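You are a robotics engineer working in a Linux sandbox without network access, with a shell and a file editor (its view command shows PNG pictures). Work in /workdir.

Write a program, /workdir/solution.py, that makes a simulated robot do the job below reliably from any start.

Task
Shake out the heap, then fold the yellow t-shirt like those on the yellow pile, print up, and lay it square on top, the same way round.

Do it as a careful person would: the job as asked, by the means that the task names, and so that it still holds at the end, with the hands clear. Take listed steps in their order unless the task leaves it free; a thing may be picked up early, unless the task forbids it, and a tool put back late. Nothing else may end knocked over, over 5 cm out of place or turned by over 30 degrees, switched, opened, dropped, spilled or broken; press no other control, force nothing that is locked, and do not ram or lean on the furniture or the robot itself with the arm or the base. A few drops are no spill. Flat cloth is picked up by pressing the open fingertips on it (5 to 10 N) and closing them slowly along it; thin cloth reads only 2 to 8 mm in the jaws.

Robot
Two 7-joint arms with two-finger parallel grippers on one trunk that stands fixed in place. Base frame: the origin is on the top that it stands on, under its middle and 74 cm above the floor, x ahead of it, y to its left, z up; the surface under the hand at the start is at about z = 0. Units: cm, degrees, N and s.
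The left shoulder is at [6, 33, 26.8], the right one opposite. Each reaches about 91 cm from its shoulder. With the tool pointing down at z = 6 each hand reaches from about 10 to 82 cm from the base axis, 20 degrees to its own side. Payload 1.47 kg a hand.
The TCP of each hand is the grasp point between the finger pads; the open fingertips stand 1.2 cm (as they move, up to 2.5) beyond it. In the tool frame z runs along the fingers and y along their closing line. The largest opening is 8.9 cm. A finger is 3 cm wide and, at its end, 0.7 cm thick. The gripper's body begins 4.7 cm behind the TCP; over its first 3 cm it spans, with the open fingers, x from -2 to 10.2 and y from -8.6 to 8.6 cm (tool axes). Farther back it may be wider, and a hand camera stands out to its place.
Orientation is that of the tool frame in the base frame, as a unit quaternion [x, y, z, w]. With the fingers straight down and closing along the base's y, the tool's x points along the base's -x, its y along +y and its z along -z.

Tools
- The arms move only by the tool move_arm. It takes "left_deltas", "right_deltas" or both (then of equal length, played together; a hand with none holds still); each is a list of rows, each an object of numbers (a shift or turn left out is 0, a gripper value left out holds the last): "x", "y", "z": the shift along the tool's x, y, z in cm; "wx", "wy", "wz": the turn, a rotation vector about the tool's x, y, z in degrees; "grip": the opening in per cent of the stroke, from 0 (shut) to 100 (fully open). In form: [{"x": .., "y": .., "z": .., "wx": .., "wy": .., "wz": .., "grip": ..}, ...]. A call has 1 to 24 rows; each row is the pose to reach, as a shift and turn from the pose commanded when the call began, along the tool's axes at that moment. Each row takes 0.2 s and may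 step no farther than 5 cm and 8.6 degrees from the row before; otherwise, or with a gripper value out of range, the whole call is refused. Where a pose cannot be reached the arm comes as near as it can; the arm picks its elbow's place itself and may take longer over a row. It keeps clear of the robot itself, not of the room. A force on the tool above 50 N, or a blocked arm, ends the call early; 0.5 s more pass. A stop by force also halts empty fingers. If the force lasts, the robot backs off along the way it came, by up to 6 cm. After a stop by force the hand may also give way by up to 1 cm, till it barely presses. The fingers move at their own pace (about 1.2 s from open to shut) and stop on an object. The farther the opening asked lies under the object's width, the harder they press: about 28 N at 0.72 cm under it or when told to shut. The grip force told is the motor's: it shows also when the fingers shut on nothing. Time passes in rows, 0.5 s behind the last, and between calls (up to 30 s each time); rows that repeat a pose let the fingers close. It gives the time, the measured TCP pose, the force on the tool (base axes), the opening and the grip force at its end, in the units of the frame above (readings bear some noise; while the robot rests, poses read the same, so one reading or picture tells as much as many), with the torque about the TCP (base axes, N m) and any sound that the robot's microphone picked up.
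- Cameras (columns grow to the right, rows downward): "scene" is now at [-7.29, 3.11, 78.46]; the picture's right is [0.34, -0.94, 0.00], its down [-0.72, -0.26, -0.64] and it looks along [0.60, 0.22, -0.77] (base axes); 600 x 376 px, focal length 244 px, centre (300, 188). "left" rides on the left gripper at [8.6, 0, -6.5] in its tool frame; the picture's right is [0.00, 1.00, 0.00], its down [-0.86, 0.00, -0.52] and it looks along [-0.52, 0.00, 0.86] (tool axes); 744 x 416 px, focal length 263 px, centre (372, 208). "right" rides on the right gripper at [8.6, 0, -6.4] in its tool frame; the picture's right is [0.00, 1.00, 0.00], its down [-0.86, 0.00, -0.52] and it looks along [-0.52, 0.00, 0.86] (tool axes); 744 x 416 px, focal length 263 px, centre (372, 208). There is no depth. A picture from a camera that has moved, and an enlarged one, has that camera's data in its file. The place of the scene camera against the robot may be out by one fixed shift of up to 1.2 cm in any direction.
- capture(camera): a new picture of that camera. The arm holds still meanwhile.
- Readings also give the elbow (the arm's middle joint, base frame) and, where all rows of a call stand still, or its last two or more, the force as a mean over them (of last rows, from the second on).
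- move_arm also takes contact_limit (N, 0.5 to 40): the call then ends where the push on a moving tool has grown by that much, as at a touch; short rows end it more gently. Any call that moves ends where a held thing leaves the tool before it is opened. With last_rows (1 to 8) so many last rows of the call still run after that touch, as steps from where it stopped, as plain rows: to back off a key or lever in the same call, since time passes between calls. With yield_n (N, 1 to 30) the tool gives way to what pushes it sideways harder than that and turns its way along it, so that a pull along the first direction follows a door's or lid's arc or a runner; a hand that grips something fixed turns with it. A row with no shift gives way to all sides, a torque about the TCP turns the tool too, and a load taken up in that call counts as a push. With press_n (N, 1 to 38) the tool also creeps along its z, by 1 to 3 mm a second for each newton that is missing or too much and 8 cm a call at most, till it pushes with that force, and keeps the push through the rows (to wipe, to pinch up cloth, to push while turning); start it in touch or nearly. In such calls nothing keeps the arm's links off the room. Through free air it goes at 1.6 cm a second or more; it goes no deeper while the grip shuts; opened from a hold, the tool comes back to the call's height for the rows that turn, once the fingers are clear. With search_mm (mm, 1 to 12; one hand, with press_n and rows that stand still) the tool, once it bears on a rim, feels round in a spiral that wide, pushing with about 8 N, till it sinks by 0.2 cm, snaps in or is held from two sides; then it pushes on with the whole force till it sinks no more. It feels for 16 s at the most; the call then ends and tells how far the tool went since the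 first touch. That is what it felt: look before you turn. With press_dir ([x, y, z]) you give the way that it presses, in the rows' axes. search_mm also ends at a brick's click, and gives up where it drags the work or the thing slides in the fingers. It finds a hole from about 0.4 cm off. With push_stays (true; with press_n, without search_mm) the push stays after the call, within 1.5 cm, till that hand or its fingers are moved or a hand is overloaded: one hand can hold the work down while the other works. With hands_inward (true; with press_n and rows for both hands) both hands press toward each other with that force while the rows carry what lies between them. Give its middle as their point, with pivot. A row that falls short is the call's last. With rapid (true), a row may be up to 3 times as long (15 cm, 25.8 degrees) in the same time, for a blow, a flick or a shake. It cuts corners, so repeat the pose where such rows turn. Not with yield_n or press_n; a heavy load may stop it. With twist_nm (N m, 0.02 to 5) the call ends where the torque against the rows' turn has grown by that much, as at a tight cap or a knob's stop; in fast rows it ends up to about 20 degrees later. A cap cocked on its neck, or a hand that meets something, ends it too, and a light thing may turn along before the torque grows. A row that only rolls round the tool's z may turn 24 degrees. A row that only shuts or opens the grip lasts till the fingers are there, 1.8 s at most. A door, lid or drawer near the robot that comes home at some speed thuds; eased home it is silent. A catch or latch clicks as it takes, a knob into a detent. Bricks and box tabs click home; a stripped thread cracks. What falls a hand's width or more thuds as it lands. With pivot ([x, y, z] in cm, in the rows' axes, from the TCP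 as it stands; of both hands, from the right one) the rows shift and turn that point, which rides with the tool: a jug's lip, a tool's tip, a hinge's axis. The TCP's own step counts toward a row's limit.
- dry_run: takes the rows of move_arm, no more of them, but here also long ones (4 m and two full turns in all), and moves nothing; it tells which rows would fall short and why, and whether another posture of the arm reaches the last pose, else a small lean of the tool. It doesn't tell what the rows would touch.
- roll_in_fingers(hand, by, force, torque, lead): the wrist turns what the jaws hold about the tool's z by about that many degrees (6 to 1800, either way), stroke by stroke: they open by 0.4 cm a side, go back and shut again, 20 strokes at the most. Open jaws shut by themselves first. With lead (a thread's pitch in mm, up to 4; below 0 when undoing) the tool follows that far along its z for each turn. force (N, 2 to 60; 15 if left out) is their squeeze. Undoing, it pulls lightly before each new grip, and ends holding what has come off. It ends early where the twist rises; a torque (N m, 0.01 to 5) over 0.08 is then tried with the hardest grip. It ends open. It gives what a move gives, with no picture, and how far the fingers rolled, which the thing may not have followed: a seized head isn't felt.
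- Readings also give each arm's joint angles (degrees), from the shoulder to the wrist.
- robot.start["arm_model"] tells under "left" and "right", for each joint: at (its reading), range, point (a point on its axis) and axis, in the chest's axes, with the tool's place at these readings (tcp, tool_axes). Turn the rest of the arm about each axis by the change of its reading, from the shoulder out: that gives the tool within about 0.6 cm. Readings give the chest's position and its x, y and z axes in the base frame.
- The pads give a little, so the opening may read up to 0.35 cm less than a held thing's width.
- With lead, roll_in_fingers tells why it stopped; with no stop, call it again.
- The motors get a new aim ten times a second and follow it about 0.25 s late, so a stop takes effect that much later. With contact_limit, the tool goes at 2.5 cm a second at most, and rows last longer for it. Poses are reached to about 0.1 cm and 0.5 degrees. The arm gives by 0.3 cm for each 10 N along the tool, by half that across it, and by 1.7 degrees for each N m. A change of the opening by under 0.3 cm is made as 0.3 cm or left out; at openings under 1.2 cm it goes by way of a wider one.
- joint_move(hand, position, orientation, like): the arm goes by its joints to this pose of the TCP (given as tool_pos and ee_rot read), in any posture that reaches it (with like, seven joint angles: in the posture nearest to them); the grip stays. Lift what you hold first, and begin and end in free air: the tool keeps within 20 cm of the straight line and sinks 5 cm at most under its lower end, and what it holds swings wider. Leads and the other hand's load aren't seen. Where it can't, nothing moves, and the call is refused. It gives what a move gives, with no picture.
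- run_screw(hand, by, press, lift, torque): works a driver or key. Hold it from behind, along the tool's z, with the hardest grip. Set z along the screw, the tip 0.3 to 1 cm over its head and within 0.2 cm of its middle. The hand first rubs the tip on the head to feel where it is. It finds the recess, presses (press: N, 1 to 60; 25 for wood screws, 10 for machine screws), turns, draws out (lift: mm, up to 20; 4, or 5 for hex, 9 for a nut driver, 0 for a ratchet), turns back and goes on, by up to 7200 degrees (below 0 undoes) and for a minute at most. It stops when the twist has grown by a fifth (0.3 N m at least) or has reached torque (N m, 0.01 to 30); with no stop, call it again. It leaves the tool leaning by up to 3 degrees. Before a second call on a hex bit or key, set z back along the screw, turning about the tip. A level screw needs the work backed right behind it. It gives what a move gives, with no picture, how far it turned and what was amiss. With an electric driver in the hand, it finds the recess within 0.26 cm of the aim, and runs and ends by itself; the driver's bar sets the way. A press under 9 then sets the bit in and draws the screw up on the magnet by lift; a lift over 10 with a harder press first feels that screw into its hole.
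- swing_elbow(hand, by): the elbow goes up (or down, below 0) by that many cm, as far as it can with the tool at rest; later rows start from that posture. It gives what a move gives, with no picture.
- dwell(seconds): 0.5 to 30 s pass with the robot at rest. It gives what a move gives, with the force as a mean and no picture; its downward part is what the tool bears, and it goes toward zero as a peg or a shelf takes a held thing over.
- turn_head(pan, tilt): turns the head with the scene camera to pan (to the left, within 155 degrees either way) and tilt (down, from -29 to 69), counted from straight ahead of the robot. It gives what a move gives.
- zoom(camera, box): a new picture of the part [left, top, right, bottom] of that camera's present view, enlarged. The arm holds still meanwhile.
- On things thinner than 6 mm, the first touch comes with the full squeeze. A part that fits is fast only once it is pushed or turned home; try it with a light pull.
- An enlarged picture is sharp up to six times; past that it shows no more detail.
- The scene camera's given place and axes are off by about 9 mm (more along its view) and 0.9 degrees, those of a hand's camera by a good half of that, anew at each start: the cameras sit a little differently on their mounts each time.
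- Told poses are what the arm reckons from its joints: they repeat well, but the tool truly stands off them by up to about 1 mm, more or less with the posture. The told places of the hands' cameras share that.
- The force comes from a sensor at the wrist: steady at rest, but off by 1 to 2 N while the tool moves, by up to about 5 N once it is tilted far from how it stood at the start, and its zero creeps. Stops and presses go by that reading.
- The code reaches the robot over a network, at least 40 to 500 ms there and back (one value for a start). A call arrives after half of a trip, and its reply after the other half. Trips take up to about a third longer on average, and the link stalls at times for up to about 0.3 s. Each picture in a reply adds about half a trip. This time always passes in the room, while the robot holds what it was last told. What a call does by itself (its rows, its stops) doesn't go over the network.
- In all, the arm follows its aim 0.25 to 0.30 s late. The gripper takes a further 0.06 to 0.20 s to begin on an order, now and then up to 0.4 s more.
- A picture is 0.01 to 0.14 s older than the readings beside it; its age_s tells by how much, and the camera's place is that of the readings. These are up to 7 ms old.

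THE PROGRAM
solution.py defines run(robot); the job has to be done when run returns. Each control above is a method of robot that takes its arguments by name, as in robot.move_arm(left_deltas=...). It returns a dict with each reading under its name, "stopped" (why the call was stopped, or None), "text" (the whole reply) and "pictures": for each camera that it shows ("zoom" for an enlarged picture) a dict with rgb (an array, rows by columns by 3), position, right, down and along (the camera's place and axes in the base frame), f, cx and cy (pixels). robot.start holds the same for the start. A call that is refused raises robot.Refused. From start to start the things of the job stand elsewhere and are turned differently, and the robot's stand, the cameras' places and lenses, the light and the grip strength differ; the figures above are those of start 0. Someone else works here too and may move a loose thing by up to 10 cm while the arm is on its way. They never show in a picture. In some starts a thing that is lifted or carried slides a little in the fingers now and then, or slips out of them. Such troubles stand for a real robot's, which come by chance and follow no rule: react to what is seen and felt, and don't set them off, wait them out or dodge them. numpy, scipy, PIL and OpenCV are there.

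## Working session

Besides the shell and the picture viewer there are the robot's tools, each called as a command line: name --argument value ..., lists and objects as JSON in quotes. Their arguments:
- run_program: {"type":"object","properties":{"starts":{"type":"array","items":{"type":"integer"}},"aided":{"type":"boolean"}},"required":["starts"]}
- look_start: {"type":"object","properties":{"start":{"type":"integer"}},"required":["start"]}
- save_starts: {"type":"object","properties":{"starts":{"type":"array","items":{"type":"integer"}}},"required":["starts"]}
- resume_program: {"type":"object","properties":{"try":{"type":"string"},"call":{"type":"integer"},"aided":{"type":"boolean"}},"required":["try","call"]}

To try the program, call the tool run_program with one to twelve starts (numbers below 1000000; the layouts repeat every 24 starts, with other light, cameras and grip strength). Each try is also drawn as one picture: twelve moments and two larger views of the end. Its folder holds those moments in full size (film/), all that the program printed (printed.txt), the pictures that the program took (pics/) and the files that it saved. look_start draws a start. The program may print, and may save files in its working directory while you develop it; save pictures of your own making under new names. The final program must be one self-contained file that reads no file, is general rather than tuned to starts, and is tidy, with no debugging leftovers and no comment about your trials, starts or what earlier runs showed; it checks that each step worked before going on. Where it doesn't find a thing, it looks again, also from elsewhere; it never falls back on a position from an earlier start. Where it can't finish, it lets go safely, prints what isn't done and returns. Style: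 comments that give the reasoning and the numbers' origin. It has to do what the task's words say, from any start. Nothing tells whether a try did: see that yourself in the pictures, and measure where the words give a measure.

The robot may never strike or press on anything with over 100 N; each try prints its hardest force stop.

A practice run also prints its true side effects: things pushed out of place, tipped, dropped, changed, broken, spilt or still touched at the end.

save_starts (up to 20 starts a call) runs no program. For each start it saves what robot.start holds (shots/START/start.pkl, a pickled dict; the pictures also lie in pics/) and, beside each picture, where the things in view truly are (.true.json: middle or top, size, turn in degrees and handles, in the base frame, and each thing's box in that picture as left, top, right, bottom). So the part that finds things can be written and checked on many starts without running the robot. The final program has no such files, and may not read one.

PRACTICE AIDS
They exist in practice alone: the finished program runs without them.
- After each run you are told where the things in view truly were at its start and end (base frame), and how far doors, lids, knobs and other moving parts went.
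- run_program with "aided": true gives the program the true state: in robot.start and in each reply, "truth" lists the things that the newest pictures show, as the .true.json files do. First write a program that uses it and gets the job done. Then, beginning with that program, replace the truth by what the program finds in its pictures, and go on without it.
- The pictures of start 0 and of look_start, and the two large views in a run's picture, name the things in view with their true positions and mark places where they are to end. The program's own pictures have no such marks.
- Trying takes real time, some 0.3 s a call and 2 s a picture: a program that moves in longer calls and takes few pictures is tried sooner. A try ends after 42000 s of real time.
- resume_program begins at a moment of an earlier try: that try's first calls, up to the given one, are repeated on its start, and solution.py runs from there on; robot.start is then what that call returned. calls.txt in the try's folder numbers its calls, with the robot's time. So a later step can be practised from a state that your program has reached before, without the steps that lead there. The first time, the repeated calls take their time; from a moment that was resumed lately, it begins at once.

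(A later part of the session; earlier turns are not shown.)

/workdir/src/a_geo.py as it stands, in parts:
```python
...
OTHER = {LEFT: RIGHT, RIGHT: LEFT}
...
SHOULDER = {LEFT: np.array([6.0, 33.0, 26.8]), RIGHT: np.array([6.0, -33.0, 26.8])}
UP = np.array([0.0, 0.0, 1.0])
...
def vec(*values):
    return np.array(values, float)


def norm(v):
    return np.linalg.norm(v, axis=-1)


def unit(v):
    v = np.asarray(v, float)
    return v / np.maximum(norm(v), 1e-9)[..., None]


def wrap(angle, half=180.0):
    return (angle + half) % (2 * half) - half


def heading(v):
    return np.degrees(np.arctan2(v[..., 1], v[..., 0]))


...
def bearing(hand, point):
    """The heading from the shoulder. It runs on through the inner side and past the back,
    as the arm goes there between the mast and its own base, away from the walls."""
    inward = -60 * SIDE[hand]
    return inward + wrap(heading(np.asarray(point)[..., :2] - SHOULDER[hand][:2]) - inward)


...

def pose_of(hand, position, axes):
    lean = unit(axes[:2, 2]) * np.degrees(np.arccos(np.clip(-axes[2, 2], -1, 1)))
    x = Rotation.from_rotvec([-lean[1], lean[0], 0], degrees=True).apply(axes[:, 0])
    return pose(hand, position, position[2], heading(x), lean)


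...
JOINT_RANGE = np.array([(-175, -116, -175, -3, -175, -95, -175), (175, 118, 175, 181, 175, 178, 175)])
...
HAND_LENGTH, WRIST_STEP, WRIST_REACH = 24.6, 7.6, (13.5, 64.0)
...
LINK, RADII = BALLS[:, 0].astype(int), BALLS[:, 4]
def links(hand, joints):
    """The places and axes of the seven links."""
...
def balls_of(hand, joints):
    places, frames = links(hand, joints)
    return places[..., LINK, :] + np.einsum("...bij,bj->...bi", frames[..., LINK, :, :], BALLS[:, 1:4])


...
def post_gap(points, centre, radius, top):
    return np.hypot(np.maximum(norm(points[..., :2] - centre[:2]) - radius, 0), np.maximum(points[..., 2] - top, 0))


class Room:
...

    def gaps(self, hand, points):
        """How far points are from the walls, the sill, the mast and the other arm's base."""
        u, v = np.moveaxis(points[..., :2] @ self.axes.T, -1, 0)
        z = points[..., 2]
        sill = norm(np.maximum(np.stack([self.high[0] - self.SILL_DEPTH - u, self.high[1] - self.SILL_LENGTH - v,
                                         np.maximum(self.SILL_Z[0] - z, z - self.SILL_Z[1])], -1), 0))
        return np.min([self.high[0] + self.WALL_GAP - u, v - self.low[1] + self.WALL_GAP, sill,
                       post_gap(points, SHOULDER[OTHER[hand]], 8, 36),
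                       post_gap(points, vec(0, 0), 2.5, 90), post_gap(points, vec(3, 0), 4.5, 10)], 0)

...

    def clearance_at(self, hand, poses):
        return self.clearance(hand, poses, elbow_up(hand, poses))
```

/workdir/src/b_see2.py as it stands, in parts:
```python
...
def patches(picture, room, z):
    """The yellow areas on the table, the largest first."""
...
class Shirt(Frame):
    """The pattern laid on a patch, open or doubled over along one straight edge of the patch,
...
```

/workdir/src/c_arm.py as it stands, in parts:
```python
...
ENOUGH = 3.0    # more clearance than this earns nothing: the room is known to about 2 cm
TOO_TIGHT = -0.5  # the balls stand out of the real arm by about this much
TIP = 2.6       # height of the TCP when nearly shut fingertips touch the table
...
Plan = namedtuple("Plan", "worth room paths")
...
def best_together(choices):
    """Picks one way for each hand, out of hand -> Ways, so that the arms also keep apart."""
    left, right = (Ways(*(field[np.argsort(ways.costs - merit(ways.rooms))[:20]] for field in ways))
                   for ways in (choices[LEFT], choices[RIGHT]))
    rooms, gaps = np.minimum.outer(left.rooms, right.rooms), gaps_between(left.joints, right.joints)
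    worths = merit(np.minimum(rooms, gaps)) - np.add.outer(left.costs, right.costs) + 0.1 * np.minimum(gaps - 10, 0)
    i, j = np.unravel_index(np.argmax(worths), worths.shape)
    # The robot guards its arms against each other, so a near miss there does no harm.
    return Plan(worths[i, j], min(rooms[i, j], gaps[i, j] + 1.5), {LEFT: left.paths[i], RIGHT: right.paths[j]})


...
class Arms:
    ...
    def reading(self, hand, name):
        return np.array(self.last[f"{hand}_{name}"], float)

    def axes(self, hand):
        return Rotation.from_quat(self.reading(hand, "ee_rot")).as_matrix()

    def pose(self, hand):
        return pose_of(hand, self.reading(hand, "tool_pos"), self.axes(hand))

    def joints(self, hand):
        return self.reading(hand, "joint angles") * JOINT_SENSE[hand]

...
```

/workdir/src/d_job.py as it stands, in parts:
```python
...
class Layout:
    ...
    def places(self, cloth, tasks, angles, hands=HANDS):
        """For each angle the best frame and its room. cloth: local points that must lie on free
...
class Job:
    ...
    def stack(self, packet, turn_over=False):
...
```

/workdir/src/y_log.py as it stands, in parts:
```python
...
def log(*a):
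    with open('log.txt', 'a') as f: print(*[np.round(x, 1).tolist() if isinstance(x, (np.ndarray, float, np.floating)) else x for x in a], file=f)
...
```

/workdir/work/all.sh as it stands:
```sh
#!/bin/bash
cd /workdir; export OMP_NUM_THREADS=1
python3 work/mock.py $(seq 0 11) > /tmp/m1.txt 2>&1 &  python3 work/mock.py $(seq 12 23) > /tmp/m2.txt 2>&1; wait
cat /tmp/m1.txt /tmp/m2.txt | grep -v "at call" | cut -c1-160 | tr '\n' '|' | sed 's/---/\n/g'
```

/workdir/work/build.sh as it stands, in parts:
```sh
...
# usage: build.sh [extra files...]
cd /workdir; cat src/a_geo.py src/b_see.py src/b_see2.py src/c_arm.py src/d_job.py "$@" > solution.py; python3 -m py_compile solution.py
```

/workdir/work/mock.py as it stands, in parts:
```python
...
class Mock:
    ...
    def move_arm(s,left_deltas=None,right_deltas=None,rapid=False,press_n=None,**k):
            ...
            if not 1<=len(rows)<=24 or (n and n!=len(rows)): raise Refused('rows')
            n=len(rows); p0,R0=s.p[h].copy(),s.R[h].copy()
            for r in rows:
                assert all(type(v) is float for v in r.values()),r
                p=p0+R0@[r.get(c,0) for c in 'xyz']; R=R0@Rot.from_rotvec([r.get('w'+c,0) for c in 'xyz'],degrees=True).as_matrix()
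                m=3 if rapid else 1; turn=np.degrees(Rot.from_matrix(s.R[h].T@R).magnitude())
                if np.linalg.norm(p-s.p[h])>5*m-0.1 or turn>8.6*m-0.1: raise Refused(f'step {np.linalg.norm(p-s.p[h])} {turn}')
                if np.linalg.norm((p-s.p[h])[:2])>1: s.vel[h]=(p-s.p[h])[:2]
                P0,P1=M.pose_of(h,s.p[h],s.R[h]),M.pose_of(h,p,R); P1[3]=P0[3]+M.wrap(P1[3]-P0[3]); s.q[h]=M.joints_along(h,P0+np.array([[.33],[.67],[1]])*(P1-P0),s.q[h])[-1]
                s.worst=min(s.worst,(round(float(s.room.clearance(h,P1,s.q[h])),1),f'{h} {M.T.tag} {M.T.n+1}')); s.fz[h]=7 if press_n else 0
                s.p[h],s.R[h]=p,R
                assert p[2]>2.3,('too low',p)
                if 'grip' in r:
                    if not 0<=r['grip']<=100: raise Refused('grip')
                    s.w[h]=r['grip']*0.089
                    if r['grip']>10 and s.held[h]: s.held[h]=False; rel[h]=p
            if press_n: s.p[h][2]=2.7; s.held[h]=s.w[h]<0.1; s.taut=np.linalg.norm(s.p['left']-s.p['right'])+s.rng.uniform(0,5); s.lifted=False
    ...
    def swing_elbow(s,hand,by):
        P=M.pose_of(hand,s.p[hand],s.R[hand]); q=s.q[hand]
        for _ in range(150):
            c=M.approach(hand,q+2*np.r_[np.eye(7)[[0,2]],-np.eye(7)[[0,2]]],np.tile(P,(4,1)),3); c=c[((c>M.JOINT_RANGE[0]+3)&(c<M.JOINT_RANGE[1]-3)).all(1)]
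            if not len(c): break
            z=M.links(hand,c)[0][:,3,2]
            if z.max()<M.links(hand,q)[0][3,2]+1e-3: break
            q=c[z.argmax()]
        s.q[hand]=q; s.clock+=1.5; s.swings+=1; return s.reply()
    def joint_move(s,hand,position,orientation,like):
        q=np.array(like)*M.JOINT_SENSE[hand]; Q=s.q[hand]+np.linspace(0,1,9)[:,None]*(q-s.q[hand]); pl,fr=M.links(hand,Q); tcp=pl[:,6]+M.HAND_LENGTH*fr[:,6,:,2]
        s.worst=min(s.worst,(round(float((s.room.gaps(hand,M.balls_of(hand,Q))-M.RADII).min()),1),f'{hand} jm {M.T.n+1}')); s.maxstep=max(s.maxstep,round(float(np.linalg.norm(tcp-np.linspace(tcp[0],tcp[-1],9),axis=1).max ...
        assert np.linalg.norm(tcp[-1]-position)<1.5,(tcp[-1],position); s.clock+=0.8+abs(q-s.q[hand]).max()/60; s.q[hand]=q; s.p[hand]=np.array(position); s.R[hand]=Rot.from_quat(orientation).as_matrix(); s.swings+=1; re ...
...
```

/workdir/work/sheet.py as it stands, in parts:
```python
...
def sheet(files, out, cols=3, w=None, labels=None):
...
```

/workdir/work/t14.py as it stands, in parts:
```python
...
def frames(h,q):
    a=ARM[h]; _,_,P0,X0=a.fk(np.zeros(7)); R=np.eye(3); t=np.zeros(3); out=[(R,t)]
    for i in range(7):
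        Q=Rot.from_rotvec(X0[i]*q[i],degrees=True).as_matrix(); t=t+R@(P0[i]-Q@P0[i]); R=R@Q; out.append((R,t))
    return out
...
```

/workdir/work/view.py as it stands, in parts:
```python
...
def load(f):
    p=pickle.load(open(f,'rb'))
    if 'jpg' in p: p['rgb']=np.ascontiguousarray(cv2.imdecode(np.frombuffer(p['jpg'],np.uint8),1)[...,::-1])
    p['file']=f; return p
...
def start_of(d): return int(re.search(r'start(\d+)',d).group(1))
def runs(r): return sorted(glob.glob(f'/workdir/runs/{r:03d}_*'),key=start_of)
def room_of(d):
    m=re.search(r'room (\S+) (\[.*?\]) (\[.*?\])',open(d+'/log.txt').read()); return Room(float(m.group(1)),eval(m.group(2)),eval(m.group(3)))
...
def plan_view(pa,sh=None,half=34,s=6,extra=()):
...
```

```bash
cd /workdir; python3 - <<'E'
s=open('src/a_geo.py').read()
old=s[s.index('    def gaps(self'):s.index('    def clearance_at')]
new='''    def gaps(self, points):
        """How far points are from the walls and the sill."""
        u, v = np.moveaxis(points[..., :2] @ self.axes.T, -1, 0)
        z = points[..., 2]
        sill = norm(np.maximum(np.stack([self.high[0] - self.SILL_DEPTH - u, self.high[1] - self.SILL_LENGTH - v,
                                         np.maximum(self.SILL_Z[0] - z, z - self.SILL_Z[1])], -1), 0))
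        return np.min([self.high[0] + self.WALL_GAP - u, v - self.low[1] + self.WALL_GAP, sill], 0)

    def clearance(self, hand, poses, joints, load=()):
        """The least room that hand and arm have, the ends of reach and of the joints included.
        A load is a set of balls (across the jaws, depth under the TCP, radius)."""
        balls, (places, frames) = balls_of(hand, joints), links(hand, joints)
        tcp = places[..., 6, :] + HAND_LENGTH * frames[..., 6, :, 2]
        radii = RADII
        for across, depth, radius in load:
            ball = tcp + across * frames[..., 6, :, 0] - depth * UP
            balls, radii = np.concatenate([balls, ball[..., None, :]], -2), np.r_[radii, radius]
        own = np.where(np.r_[LINK == 6, np.ones(len(load))], post_gap(balls, SHOULDER[hand], 6, 33), 99)
        robot = np.min([own, post_gap(balls, SHOULDER[OTHER[hand]], 8, 36),
                        post_gap(balls, vec(0, 0), 2.5, 90), post_gap(balls, vec(3, 0), 4.5, 10)], 0)
        stops = np.minimum(joints - JOINT_RANGE[0], JOINT_RANGE[1] - joints).min(-1)
        # With the wrist straight two joints line up, and the arm may wind itself round them.
        guarded = np.min([(robot - radii).min(-1), WRIST_REACH[1] - norm(places[..., 5, :] - SHOULDER[hand]),
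                          8 - 4 * norm(tcp - poses[..., :3]), stops / 3 - 1, joints[..., 5] / 3 - 1], 0)
        # The robot itself keeps within these bounds, so a near miss counts for less than at a wall.
        return np.min([(self.gaps(balls) - radii).min(-1), np.maximum(guarded, guarded / 4)], 0)

'''
s=s.replace(old,new)
s=s.replace('''def pose_of(hand, position, axes):
    lean = unit(axes[:2, 2]) * np.degrees(np.arccos(np.clip(-axes[2, 2], -1, 1)))
    x = Rotation.from_rotvec([-lean[1], lean[0], 0], degrees=True).apply(axes[:, 0])
    return pose(hand, position, position[2], heading(x), lean)
''','''def pose_of(hand, position, axes, last_joint):
    lean = unit(axes[:2, 2]) * np.degrees(np.arccos(np.clip(-axes[2, 2], -1, 1)))
    x = Rotation.from_rotvec([-lean[1], lean[0], 0], degrees=True).apply(axes[:, 0])
    about = bearing(hand, position) - last_joint
    return np.r_[position, about + wrap(heading(x) - about), lean]
''')
open('src/a_geo.py','w').write(s)
s=open('src/c_arm.py').read()
s=s.replace('''self.reading(hand, "tool_pos"), self.axes(hand))''','''self.reading(hand, "tool_pos"), self.axes(hand), self.joints(hand)[6])''')
s=s.replace('''    return Plan(worths[i, j], min(rooms[i, j], gaps[i, j] + 1.5), {''','''    return Plan(worths[i, j], min(rooms[i, j], max(gaps[i, j], gaps[i, j] / 4)), {''')
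s=s.replace("TOO_TIGHT = -0.5  # the balls stand out of the real arm by about this much","TOO_TIGHT = -0.6  # the balls stand out of the real arm by about this much")
open('src/c_arm.py','w').write(s)
s=open('work/mock.py').read()
s=s.replace("P0,P1=M.pose_of(h,s.p[h],s.R[h]),M.pose_of(h,p,R)","P0,P1=M.pose_of(h,s.p[h],s.R[h],s.q[h][6]),M.pose_of(h,p,R,s.q[h][6])").replace("P=M.pose_of(hand,s.p[hand],s.R[hand])","P=M.pose_of(hand,s.p[hand],s.R[hand],s.q[hand][6])").replace("s.room.gaps(hand,M.balls_of(hand,Q))","s.room.gaps(M.balls_of(hand,Q))")
open('work/mock.py','w').write(s)
E
cat > work/why.sh <<'E'
#!/bin/bash
for s in "$@"; do echo == $s; grep "^room\|FLAT\|SHIRT" /tmp/mock/$s/log.txt | cut -c1-60 | tr '\n' ' ' | cut -c1-400; echo; grep -v "pic\|realign" /tmp/mock/$s/log.txt | grep -B4 -m1 "TROUBLE" | sed 's/F \[[^]]*\]//g' | cut -c1-260; grep -A22 Traceback /tmp/mock/$s/log.txt | grep ", in " | tr '\n' ' ' | sed 's/File "[^"]*", //g'; echo; done
E
chmod +x work/why.sh; work/build.sh src/y_log.py src/z11.py; time work/all.sh
```

```text
 0|packet 18.8 22.2 1.0|done|   clock 191 cpu 14 swings 13 dev 13.3 worst (1.0, 'left fold_over-take 93')|
 1|packet 18.8 22.2 1.0|done|   clock 188 cpu 14 swings 11 dev 13.2 worst (0.5, 'right spread 55')|
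 2|packet 18.8 22.2 1.0|done|   clock 181 cpu 13 swings 8 dev 6.4 worst (-0.3, 'left lay_flat-take 63')|
 3|packet 18.8 22.2 1.0|done|   clock 202 cpu 13 swings 26 dev 12.5 worst (-0.1, 'right spread 56')|
 4|packet 18.8 22.2 1.01|done|   clock 203 cpu 13 swings 19 dev 9.8 worst (-0.6, 'right fold_over-take 82')|
 5|packet 18.8 22.2 1.0|done|   clock 177 cpu 13 swings 7 dev 8.9 worst (2.2, 'left spread 51')|
 6|packet 18.8 22.2 1.0|done|   clock 186 cpu 13 swings 11 dev 13.7 worst (-0.2, 'right shake_out-take 48')|
 7|packet 18.8 22.1 1.01|done|   clock 179 cpu 13 swings 6 dev 8.5 worst (-0.1, 'right fold_over-take 93')|
 8|packet 18.8 22.2 1.01|done|   clock 181 cpu 13 swings 8 dev 8.9 worst (-0.4, 'left fold_over 110')|
 9|packet 18.7 22.2 1.01|done|   clock 194 cpu 13 swings 17 dev 10.5 worst (-0.2, 'right fold_over-take 94')|
 10|packet 18.8 22.2 1.01|done|   clock 201 cpu 13 swings 19 dev 11.5 worst (-0.6, 'left fold_over-take 80')|
 11|packet 18.8 22.2 1.0|done|   clock 181 cpu 14 swings 11 dev 10.6 worst (0.7, 'right fold_over-take 91')|
 12|packet 18.8 22.2 1.0|done|   clock 177 cpu 14 swings 6 dev 17.1 worst (1.6, 'left fold_over-take 90')|
 13|packet 18.8 22.1 1.01|done|   clock 191 cpu 14 swings 13 dev 16.6 worst (-0.5, 'right jm 55')|
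 14|packet 18.8 22.2 1.01|done|   clock 197 cpu 13 swings 16 dev 10.0 worst (-1.0, 'left fold_over-take 94')|
 15|packet 18.8 22.2 1.0|done|   clock 199 cpu 13 swings 22 dev 14.1 worst (-0.1, 'right jm 136')|
 16|failed: Trouble('there is no room for the arms there')|   clock 122 cpu 12 swings 11 dev 12.5 worst (0.2, 'left spread 72')|
 17|packet 18.8 22.2 1.01|done|   clock 185 cpu 14 swings 5 dev 11.5 worst (-0.1, 'right fold_over-take 104')|
 18|packet 18.8 22.2 1.0|done|   clock 181 cpu 13 swings 7 dev 13.4 worst (0.3, 'right fold_over 97')|
 19|packet 18.8 22.2 1.01|done|   clock 182 cpu 14 swings 8 dev 6.5 worst (1.9, 'right fold_over-take 79')|
 20|packet 18.8 22.2 1.01|done|   clock 181 cpu 14 swings 8 dev 9.9 worst (1.1, 'right fold_over-take 89')|
 21|packet 18.8 22.2 1.0|done|   clock 184 cpu 13 swings 10 dev 12.4 worst (0.8, 'right stack 139')|
 22|packet 18.8 22.2 1.01|done|   clock 170 cpu 13 swings 1 dev 1.4 worst (1.8, 'left fold_over 110')|
 23|packet 18.8 22.2 1.0|done|   clock 194 cpu 14 swings 18 dev 14.1 worst (-0.8, 'left fold_over-take 82')|
real	2m40.035s
user	5m15.029s
sys	0m2.042s
```

```bash
cd /workdir; mkdir -p old/r011; cp src/*.py old/r011/
```

```text
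(no output)
```

run_program --starts '[0,5,13,17,18,22,1,3,4,8,12,15]' --aided true

```text
start 0: the program ran to its end; ended at 215 s after 114 calls; force stops 0; side effects: none; picture: runs/011_start0/film.png
truly, at the start (base frame, cm): yellow t-shirt middle [51.2, 29.5, 2.2], its own corners (two of the hem, then the upper outer ends) [[47.6, 25.3, 0.3], [51.3, 30.2, 0.2], [56.8, 25.3, 0.1], [42.4, 38.1, 0.2]], the middle of its top edge [53.9, 34.7, 0.2], 22% lying open
truly, at the end (base frame, cm): yellow t-shirt middle [32.8, 18.7, 0.9], its own corners (two of the hem, then the upper outer ends) [[33.0, 45.9, 0.4], [43.9, 20.8, 1.3], [18.9, -1.7, 0.3], [51.9, 24.8, 0.4]], the middle of its top edge [36.4, 4.4, 0.2], 50% lying open; folded yellow t-shirt middle [34.1, -38.3, 3.1], turned -89.0 degrees; folded yellow t-shirt middle [34.9, -38.7, 1.0], turned -91.0 degrees
truly, parts that move: window sash turns from 0 (shut) to 80 (open) degrees: 0 at the start, 0 to 0 on the way, 0 at the end
failed: RuntimeError('too long')

start 5: the program ran to its end; ended at 262 s after 151 calls; force stops 0; side effects: none; picture: runs/011_start5/film.png
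truly, at the start (base frame, cm): yellow t-shirt middle [45.8, 15.9, 2.2], its own corners (two of the hem, then the upper outer ends) [[40.5, 14.0, 0.3], [46.2, 16.4, 0.2], [48.5, 9.4, 0.1], [42.5, 27.7, 0.2]], the middle of its top edge [50.7, 18.9, 0.2], 22% lying open
truly, at the end (base frame, cm): yellow t-shirt middle [29.3, 6.5, 0.7], its own corners (two of the hem, then the upper outer ends) [[35.8, 32.3, 1.9], [35.3, 9.0, 0.1], [9.5, -9.6, 0.9], [52.3, 5.1, 0.4]], the middle of its top edge [30.4, -9.5, 0.2], 64% lying open; folded yellow t-shirt middle [32.6, -60.4, 3.1], turned -74.0 degrees; folded yellow t-shirt middle [33.5, -60.3, 1.0], turned -75.0 degrees
failed: RuntimeError('too long')

start 13: the program ran to its end; ended at 238 s after 113 calls; force stops 0; side effects: none; picture: runs/011_start13/film.png
truly, at the start (base frame, cm): yellow t-shirt middle [37.4, 29.2, 2.2], its own corners (two of the hem, then the upper outer ends) [[33.6, 25.2, 0.3], [37.6, 29.9, 0.2], [42.8, 24.7, 0.1], [29.1, 38.3, 0.2]], the middle of its top edge [40.4, 34.2, 0.2], 22% lying open
truly, at the end (base frame, cm): yellow t-shirt middle [35.5, 3.0, 0.6], its own corners (two of the hem, then the upper outer ends) [[14.4, -12.7, 1.3], [14.4, 18.9, 0.5], [46.8, 26.5, 0.8], [45.8, -21.3, 0.9]], the middle of its top edge [40.1, 3.0, 0.3], 79% lying open; folded yellow t-shirt middle [19.0, -55.4, 3.1], turned -100.0 degrees; pink cloth middle [44.7, -51.2, 1.5], its own corners [[37.7, -47.3, 0.1], [34.2, -53.0, 1.0], [53.9, -53.7, 0.1], [51.3, -41.3, 0.1]], 30% lying open; folded yellow t-shirt middle [19.6, -56.5, 1.0], turned -101.0 degrees
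failed: RuntimeError('too long')

start 17: the program ran to its end; ended at 209 s after 120 calls; force stops 0; side effects: none; picture: runs/011_start17/film.png
truly, at the start (base frame, cm): yellow t-shirt middle [41.3, 20.7, 2.2], its own corners (two of the hem, then the upper outer ends) [[35.8, 20.2, 0.3], [41.9, 21.1, 0.2], [42.3, 13.7, 0.1], [41.1, 33.0, 0.2]], the middle of its top edge [46.8, 22.4, 0.2], 22% lying open
truly, at the end (base frame, cm): yellow t-shirt middle [34.6, 12.5, 0.5], its own corners (two of the hem, then the upper outer ends) [[19.0, -8.9, 1.3], [9.5, 16.2, 0.8], [40.0, 25.4, 0.1], [41.2, 6.3, 1.9]], the middle of its top edge [52.2, 18.4, 0.2], 82% lying open; folded yellow t-shirt middle [14.4, -61.2, 3.1], turned -104.0 degrees; pink cloth middle [49.7, -56.2, 1.5], its own corners [[42.7, -52.3, 0.1], [39.2, -58.0, 1.0], [58.9, -58.7, 0.1], [56.3, -46.3, 0.1]], 30% lying open; folded yellow t-shirt middle [15.0, -62.1, 1.0], turned -105.0 degrees
failed: RuntimeError('too long')

start 18: the program ran to its end; ended at 187 s after 112 calls; force stops 0; side effects: tee is still touched; picture: runs/011_start18/film.png
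truly, at the start (base frame, cm): yellow t-shirt middle [47.0, 16.0, 2.2], its own corners (two of the hem, then the upper outer ends) [[42.2, 13.2, 0.3], [47.3, 16.6, 0.2], [50.9, 10.2, 0.1], [41.4, 27.0, 0.2]], the middle of its top edge [51.2, 19.9, 0.2], 22% lying open
truly, at the end (base frame, cm): yellow t-shirt middle [51.7, 11.9, 2.3], its own corners (two of the hem, then the upper outer ends) [[61.8, -7.9, 0.6], [48.3, 10.7, 0.4], [44.1, 32.9, 9.3], [54.4, -8.8, 0.9]], the middle of its top edge [42.7, 12.3, 0.2], 41% lying open
trying again: the cloth is not where it was seen
trying again: the cloth is not where it was seen
trying again: the cloth is not where it was seen
failed: RuntimeError('too many troubles')

start 22: the program ran to its end; ended at 247 s after 131 calls; force stops 0; side effects: none; picture: runs/011_start22/film.png
truly, at the start (base frame, cm): yellow t-shirt middle [47.5, 19.0, 2.2], its own corners (two of the hem, then the upper outer ends) [[42.1, 17.5, 0.3], [48.0, 19.5, 0.2], [49.7, 12.3, 0.1], [45.1, 31.0, 0.2]], the middle of its top edge [52.6, 21.6, 0.2], 22% lying open
truly, at the end (base frame, cm): yellow t-shirt middle [34.2, -12.7, 0.5], its own corners (two of the hem, then the upper outer ends) [[20.9, 11.1, 1.1], [44.2, -6.0, 1.2], [32.7, -38.2, 1.1], [49.5, 2.8, 0.7]], the middle of its top edge [45.9, -23.2, 0.2], 60% lying open; folded yellow t-shirt middle [32.2, -58.7, 3.1], turned -114.0 degrees; folded yellow t-shirt middle [32.5, -59.0, 1.0], turned -116.0 degrees
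failed: RuntimeError('too long')

start 1: the program ran to its end; ended at 236 s after 124 calls; force stops 0; side effects: none; picture: runs/011_start1/film.png
truly, at the start (base frame, cm): yellow t-shirt middle [43.6, -3.6, 2.2], its own corners (two of the hem, then the upper outer ends) [[38.2, -2.4, 0.3], [44.3, -3.4, 0.2], [42.5, -10.5, 0.1], [47.1, 8.2, 0.2]], the middle of its top edge [49.4, -3.6, 0.2], 22% lying open
truly, at the end (base frame, cm): yellow t-shirt middle [37.4, -4.8, 0.5], its own corners (two of the hem, then the upper outer ends) [[31.9, -32.2, 0.2], [28.6, -4.0, 0.2], [58.9, 12.1, 1.2], [15.4, -5.2, 0.9]], the middle of its top edge [33.9, 12.0, 0.2], 69% lying open
failed: RuntimeError('too long')

start 3: the program ran to its end; ended at 247 s after 115 calls; force stops 0; side effects: none; picture: runs/011_start3/film.png
truly, at the start (base frame, cm): yellow t-shirt middle [43.6, 5.2, 2.2], its own corners (two of the hem, then the upper outer ends) [[38.4, 7.0, 0.3], [44.3, 5.3, 0.2], [41.6, -1.6, 0.1], [48.5, 16.5, 0.2]], the middle of its top edge [49.3, 4.5, 0.2], 22% lying open
truly, at the end (base frame, cm): yellow t-shirt middle [26.0, 2.4, 0.9], its own corners (two of the hem, then the upper outer ends) [[44.4, -2.4, 0.2], [31.9, -23.3, 0.2], [35.9, 3.4, 1.5], [21.5, 23.2, 0.3]], the middle of its top edge [14.7, 15.6, 1.7], 54% lying open
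truly, parts that move: window sash turns from 0 (shut) to 80 (open) degrees: 0 at the start, 0 to 0 on the way, 0 at the end
failed: RuntimeError('too long')

start 4: the program ran to its end; ended at 99 s after 65 calls; force stops 0; side effects: none; picture: runs/011_start4/film.png
truly, at the start (base frame, cm): yellow t-shirt middle [48.1, -4.7, 2.2], its own corners (two of the hem, then the upper outer ends) [[42.7, -3.6, 0.3], [48.8, -4.4, 0.2], [47.2, -11.6, 0.1], [51.2, 7.2, 0.2]], the middle of its top edge [53.9, -4.5, 0.2], 22% lying open
truly, at the end (base frame, cm): yellow t-shirt middle [37.3, -8.1, 1.1], its own corners (two of the hem, then the upper outer ends) [[30.6, -26.9, 0.2], [29.0, -28.8, 1.9], [32.0, 3.7, 1.3], [28.6, 6.7, 0.3]], the middle of its top edge [54.1, 7.4, 0.2], 47% lying open
trying again: there is no room for the arms there
trying again: there is no room for the arms there
trying again: there is no room for the arms there
failed: RuntimeError('too many troubles')

start 8: the program ran to its end; ended at 234 s after 132 calls; force stops 0; side effects: none; picture: runs/011_start8/film.png
truly, at the start (base frame, cm): yellow t-shirt middle [47.4, 11.3, 2.2], its own corners (two of the hem, then the upper outer ends) [[43.4, 15.1, 0.3], [48.1, 11.1, 0.2], [42.9, 5.9, 0.1], [56.5, 19.6, 0.2]], the middle of its top edge [52.4, 8.3, 0.2], 22% lying open
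truly, at the end (base frame, cm): yellow t-shirt middle [31.9, 16.4, 0.6], its own corners (two of the hem, then the upper outer ends) [[41.3, 7.2, 1.3], [14.4, -1.4, 0.2], [39.0, -1.8, 0.1], [38.9, 42.1, 0.8]], the middle of its top edge [45.1, 22.7, 0.2], 57% lying open
truly, parts that move: window sash turns from 0 (shut) to 80 (open) degrees: 0 at the start, 0 to 0 on the way, 0 at the end
failed: RuntimeError('too long')

start 12: the program ran to its end; ended at 217 s after 133 calls; force stops 0; side effects: none; picture: runs/011_start12/film.png
truly, at the start (base frame, cm): yellow t-shirt middle [44.3, 8.7, 2.2], its own corners (two of the hem, then the upper outer ends) [[39.7, 11.8, 0.3], [45.0, 8.6, 0.2], [40.7, 2.7, 0.1], [52.0, 18.3, 0.2]], the middle of its top edge [49.7, 6.5, 0.2], 22% lying open
truly, at the end (base frame, cm): yellow t-shirt middle [35.0, 16.8, 0.5], its own corners (two of the hem, then the upper outer ends) [[35.7, 9.9, 0.2], [14.8, -0.3, 1.0], [48.7, -3.4, 0.5], [38.0, 42.5, 0.7]], the middle of its top edge [52.0, 22.3, 0.2], 74% lying open
failed: RuntimeError('too long')

start 15: the program ran to its end; ended at 245 s after 124 calls; force stops 0; side effects: none; picture: runs/011_start15/film.png
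truly, at the start (base frame, cm): yellow t-shirt middle [43.1, -6.6, 2.2], its own corners (two of the hem, then the upper outer ends) [[37.6, -5.3, 0.3], [43.8, -6.4, 0.2], [41.9, -13.5, 0.1], [46.6, 5.2, 0.2]], the middle of its top edge [48.9, -6.6, 0.2], 22% lying open
truly, at the end (base frame, cm): yellow t-shirt middle [36.8, -4.2, 0.5], its own corners (two of the hem, then the upper outer ends) [[34.3, 2.3, 0.2], [57.9, 13.2, 0.5], [24.7, 16.2, 0.3], [32.1, -30.9, 1.2]], the middle of its top edge [19.7, -9.2, 0.2], 71% lying open
failed: RuntimeError('too long')
```

```bash
cd /workdir; cat work/t10.py; for d in runs/011_start*; do echo == $d; grep "SHIRT\|RECOVER\|>> shake_out\|>> flat_plan\|>> spread_plan" $d/log.txt | sed 's/\([0-9]\.[0-9]\)[0-9]*/\1/g' | cut -c1-150; done
```

```text
exec(open('/workdir/work/view.py').read())
import time
r=int(sys.argv[1]); ims=[];L=[]; only=set(map(int,sys.argv[2:]))
for d in runs(r):
    if only and start_of(d) not in only: continue
    log=open(d+'/log.txt').read(); room=room_of(d)
    for m in re.finditer(r'>> spread\n((?:[\[ ].*\n)+)>> look\n.*\n\[\d+\] pic (\d+) zoom',log):
        p=load(glob.glob(d+f'/p{int(m.group(2)):03d}*')[0]); pa=patches(p,room,0.5)[0]; t=time.time(); sh=Shirt(pa)
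        ims.append(plan_view(pa,sh,32,5)); L.append(f'{start_of(d)}:{p["call"]} {sh.misfit:.2f} {time.time()-t:.1f}s')
sheet(ims,'work/a.png',6,None,L)
== runs/011_start0
>> shake_out
>> spread_plan
   SHIRT [10.7, 12.5] 33.0 misfit 1.2 strays [24.2, 9.6] print True grips [12.5, 40.3] [-8.0, 42.1] ready False
>> flat_plan
   SHIRT [62.7, 2.4] 183.8 misfit 2.0 strays [6.4, 10.1] print False grips [12.5, 40.3] [-11.0, 40.9] ready False
>> shake_out
>> spread_plan
== runs/011_start1
>> shake_out
>> spread_plan
   SHIRT [48.4, -23.9] 112.6 misfit 0.8 strays [18.1, 2.0] print False grips [9.5, 41.5] [-9.5, 41.5] ready False
>> flat_plan
   SHIRT [8.8, 2.4] 14.5 misfit 2.2 strays [6.5, 9.1] print False grips [9.5, 41.5] [-9.5, 41.5] ready False
>> shake_out
>> spread_plan
== runs/011_start12
>> shake_out
>> spread_plan
   SHIRT [11.6, 38.4] 294.5 misfit 0.7 strays [24.7, 11.8] print True grips [12.5, 40.3] [-12.5, 40.3] ready False
>> flat_plan
   SHIRT [7.8, 57.9] -59.6 misfit 1.2 strays [35.9, 22.5] print False grips [18.5, 36.7] [-18.5, 36.7] ready False
>> flat_plan
   SHIRT [78.8, 38.2] -151.7 misfit 2.2 strays [36.5, 23.2] print False grips [20.0, 35.8] [-17.0, 37.7] ready False
>> shake_out
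>> spread_plan
== runs/011_start13
>> shake_out
>> spread_plan
   SHIRT [62.6, -13.7] 121.1 misfit 1.0 strays [21.2, 19.2] print True grips [14.0, 39.7] [-12.5, 40.3] ready False
>> flat_plan
   SHIRT [43.4, -25.3] 111.1 misfit 2.7 strays [16.1, 10.3] print False grips [12.5, 40.3] [-14.0, 39.7] ready False
>> shake_out
>> spread_plan
== runs/011_start15
>> shake_out
>> spread_plan
   SHIRT [54.5, -29.9] 120.9 misfit 1.8 strays [23.5, 5.0] print False grips [11.0, 40.9] [-11.0, 40.9] ready False
>> flat_plan
   SHIRT [21.7, -3.4] 44.7 misfit 3.1 strays [23.2, 5.9] print False grips [18.5, 36.7] [-11.0, 40.9] ready False
>> shake_out
>> spread_plan
== runs/011_start17
>> shake_out
>> spread_plan
   SHIRT [46.9, -32.5] 98.1 misfit 0.9 strays [22.5, 11.1] print False grips [9.5, 41.5] [-9.5, 41.5] ready False
>> flat_plan
   SHIRT [15.8, 4.7] 12.5 misfit 1.7 strays [2.0, 7.9] print False grips [9.5, 41.5] [-9.5, 41.5] ready False
>> flat_plan
   SHIRT [17.2, -2.2] 15.1 misfit 1.7 strays [3.5, 8.0] print False grips [9.5, 41.5] [-9.5, 41.5] ready False
>> flat_plan
   SHIRT [16.6, 0.6] 13.8 misfit 1.9 strays [3.7, 8.1] print False grips [9.5, 41.5] [-9.5, 41.5] ready False
>> flat_plan
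== runs/011_start18
>> shake_out
>> spread_plan
   RECOVER the cloth is not where it was seen
>> shake_out
   RECOVER the cloth is not where it was seen
>> shake_out
   RECOVER the cloth is not where it was seen
>> shake_out
>> spread_plan
   RECOVER the cloth is not where it was seen
== runs/011_start22
>> shake_out
>> spread_plan
   SHIRT [68.1, 10.0] 206.6 misfit 0.9 strays [20.2, 5.0] print False grips [12.5, 40.3] [-12.5, 40.3] ready False
>> flat_plan
   SHIRT [55.7, 19.3] 217.4 misfit 1.9 strays [3.7, 6.3] print False grips [12.5, 40.3] [-12.5, 40.3] ready False
>> flat_plan
   SHIRT [26.9, 30.7] 289.2 misfit 2.1 strays [13.3, 5.1] print False grips [14.0, 39.7] [-12.5, 40.3] ready False
>> shake_out
>> spread_plan
== runs/011_start3
>> shake_out
>> spread_plan
   SHIRT [50.9, -32.6] 86.5 misfit 1.0 strays [27.2, 20.7] print True grips [12.5, 40.3] [-14.0, 39.7] ready False
>> flat_plan
   SHIRT [8.0, 15.2] 336.0 misfit 2.4 strays [21.6, 9.6] print False grips [12.5, 40.3] [-11.0, 40.9] ready False
>> shake_out
>> spread_plan
== runs/011_start4
>> shake_out
>> spread_plan
   SHIRT [32.7, -34.1] 61.1 misfit 1.7 strays [15.5, 23.3] print False grips [9.5, 41.5] [-9.5, 41.5] ready False
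>> flat_plan
   RECOVER there is no room for the arms there
   SHIRT [32.7, -34.1] 61.1 misfit 1.8 strays [15.3, 23.2] print False grips [9.5, 41.5] [-9.5, 41.5] ready False
>> flat_plan
   RECOVER there is no room for the arms there
   SHIRT [32.7, -34.1] 61.1 misfit 1.8 strays [15.3, 23.2] print False grips [9.5, 41.5] [-9.5, 41.5] ready False
>> flat_plan
   RECOVER there is no room for the arms there
   SHIRT [32.7, -34.2] 61.1 misfit 1.7 strays [15.5, 23.3] print False grips [9.5, 41.5] [-9.5, 41.5] ready False
>> flat_plan
   RECOVER there is no room for the arms there
== runs/011_start5
>> shake_out
>> spread_plan
   SHIRT [49.9, -28.7] 111.4 misfit 1.0 strays [18.2, 2.5] print False grips [9.5, 41.5] [-9.5, 41.5] ready False
>> flat_plan
   SHIRT [53.4, -13.5] 132.6 misfit 1.3 strays [1.5, 5.6] print False grips [9.5, 41.5] [-9.5, 41.5] ready False
>> flat_plan
   SHIRT [55.1, -11.9] 136.2 misfit 1.7 strays [2.0, 7.4] print False grips [9.5, 41.5] [-9.5, 41.5] ready False
>> flat_plan
   SHIRT [57.5, -8.2] 137.8 misfit 2.1 strays [6.5, 10.6] print False grips [18.5, 36.7] [-11.0, 40.9] ready False
>> shake_out
>> spread_plan
== runs/011_start8
>> shake_out
>> spread_plan
   SHIRT [17.1, 35.1] 311.4 misfit 1.2 strays [21.6, 4.4] print True grips [12.5, 40.3] [-12.5, 40.3] ready False
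>> flat_plan
   SHIRT [-11.1, -18.7] 21.5 misfit 1.4 strays [37.5, 24.8] print False grips [15.5, 38.7] [-21.5, 34.8] ready False
>> flat_plan
   SHIRT [47.3, -38.1] 95.9 misfit 2.4 strays [30.7, 24.3] print False grips [17.0, 37.7] [-20.0, 35.8] ready False
>> shake_out
>> spread_plan
```

```bash
cd /workdir; cat > work/t11.py <<'E'
exec(open('/workdir/work/view.py').read())
r=int(sys.argv[1]); ims=[];L=[]; only=set(map(int,sys.argv[2:]))
for d in runs(r):
    if only and start_of(d) not in only: continue
    log=open(d+'/log.txt').read(); room=room_of(d); n=0
    for m in re.finditer(r'>> spread\n((?:[\[ ].*\n)+)>> look\n.*\n\[\d+\] pic (\d+) zoom',log):
        p=load(glob.glob(d+f'/p{int(m.group(2)):03d}*')[0]); pa=patches(p,room,0.5)[0]; sh=Shirt(pa)
        nxt=re.match(r'(?:.*\n){0,8}?<< flat_plan (\[\[.*?\]\]) (\[\[.*?\]\])',log[m.end():])
        ex=[eval(g)[0] for g in nxt.groups()] if nxt else []
        ims.append(plan_view(pa,None,32,6,ex)); L.append(f'{start_of(d)}:{p["call"]} {sh.misfit:.2f}'); n+=1
    while n%5: ims.append(np.zeros_like(ims[0])); L.append(''); n+=1
sheet(ims,'work/a.png',5,None,L)
E
python3 work/t11.py 11 0 1 3 5; cp work/a.png work/a1.png; python3 work/t11.py 11 8 12 13 15; cp work/a.png work/a2.png; python3 work/t11.py 11 17 22 4; cp work/a.png work/a3.png
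```

```text
(no output)
```

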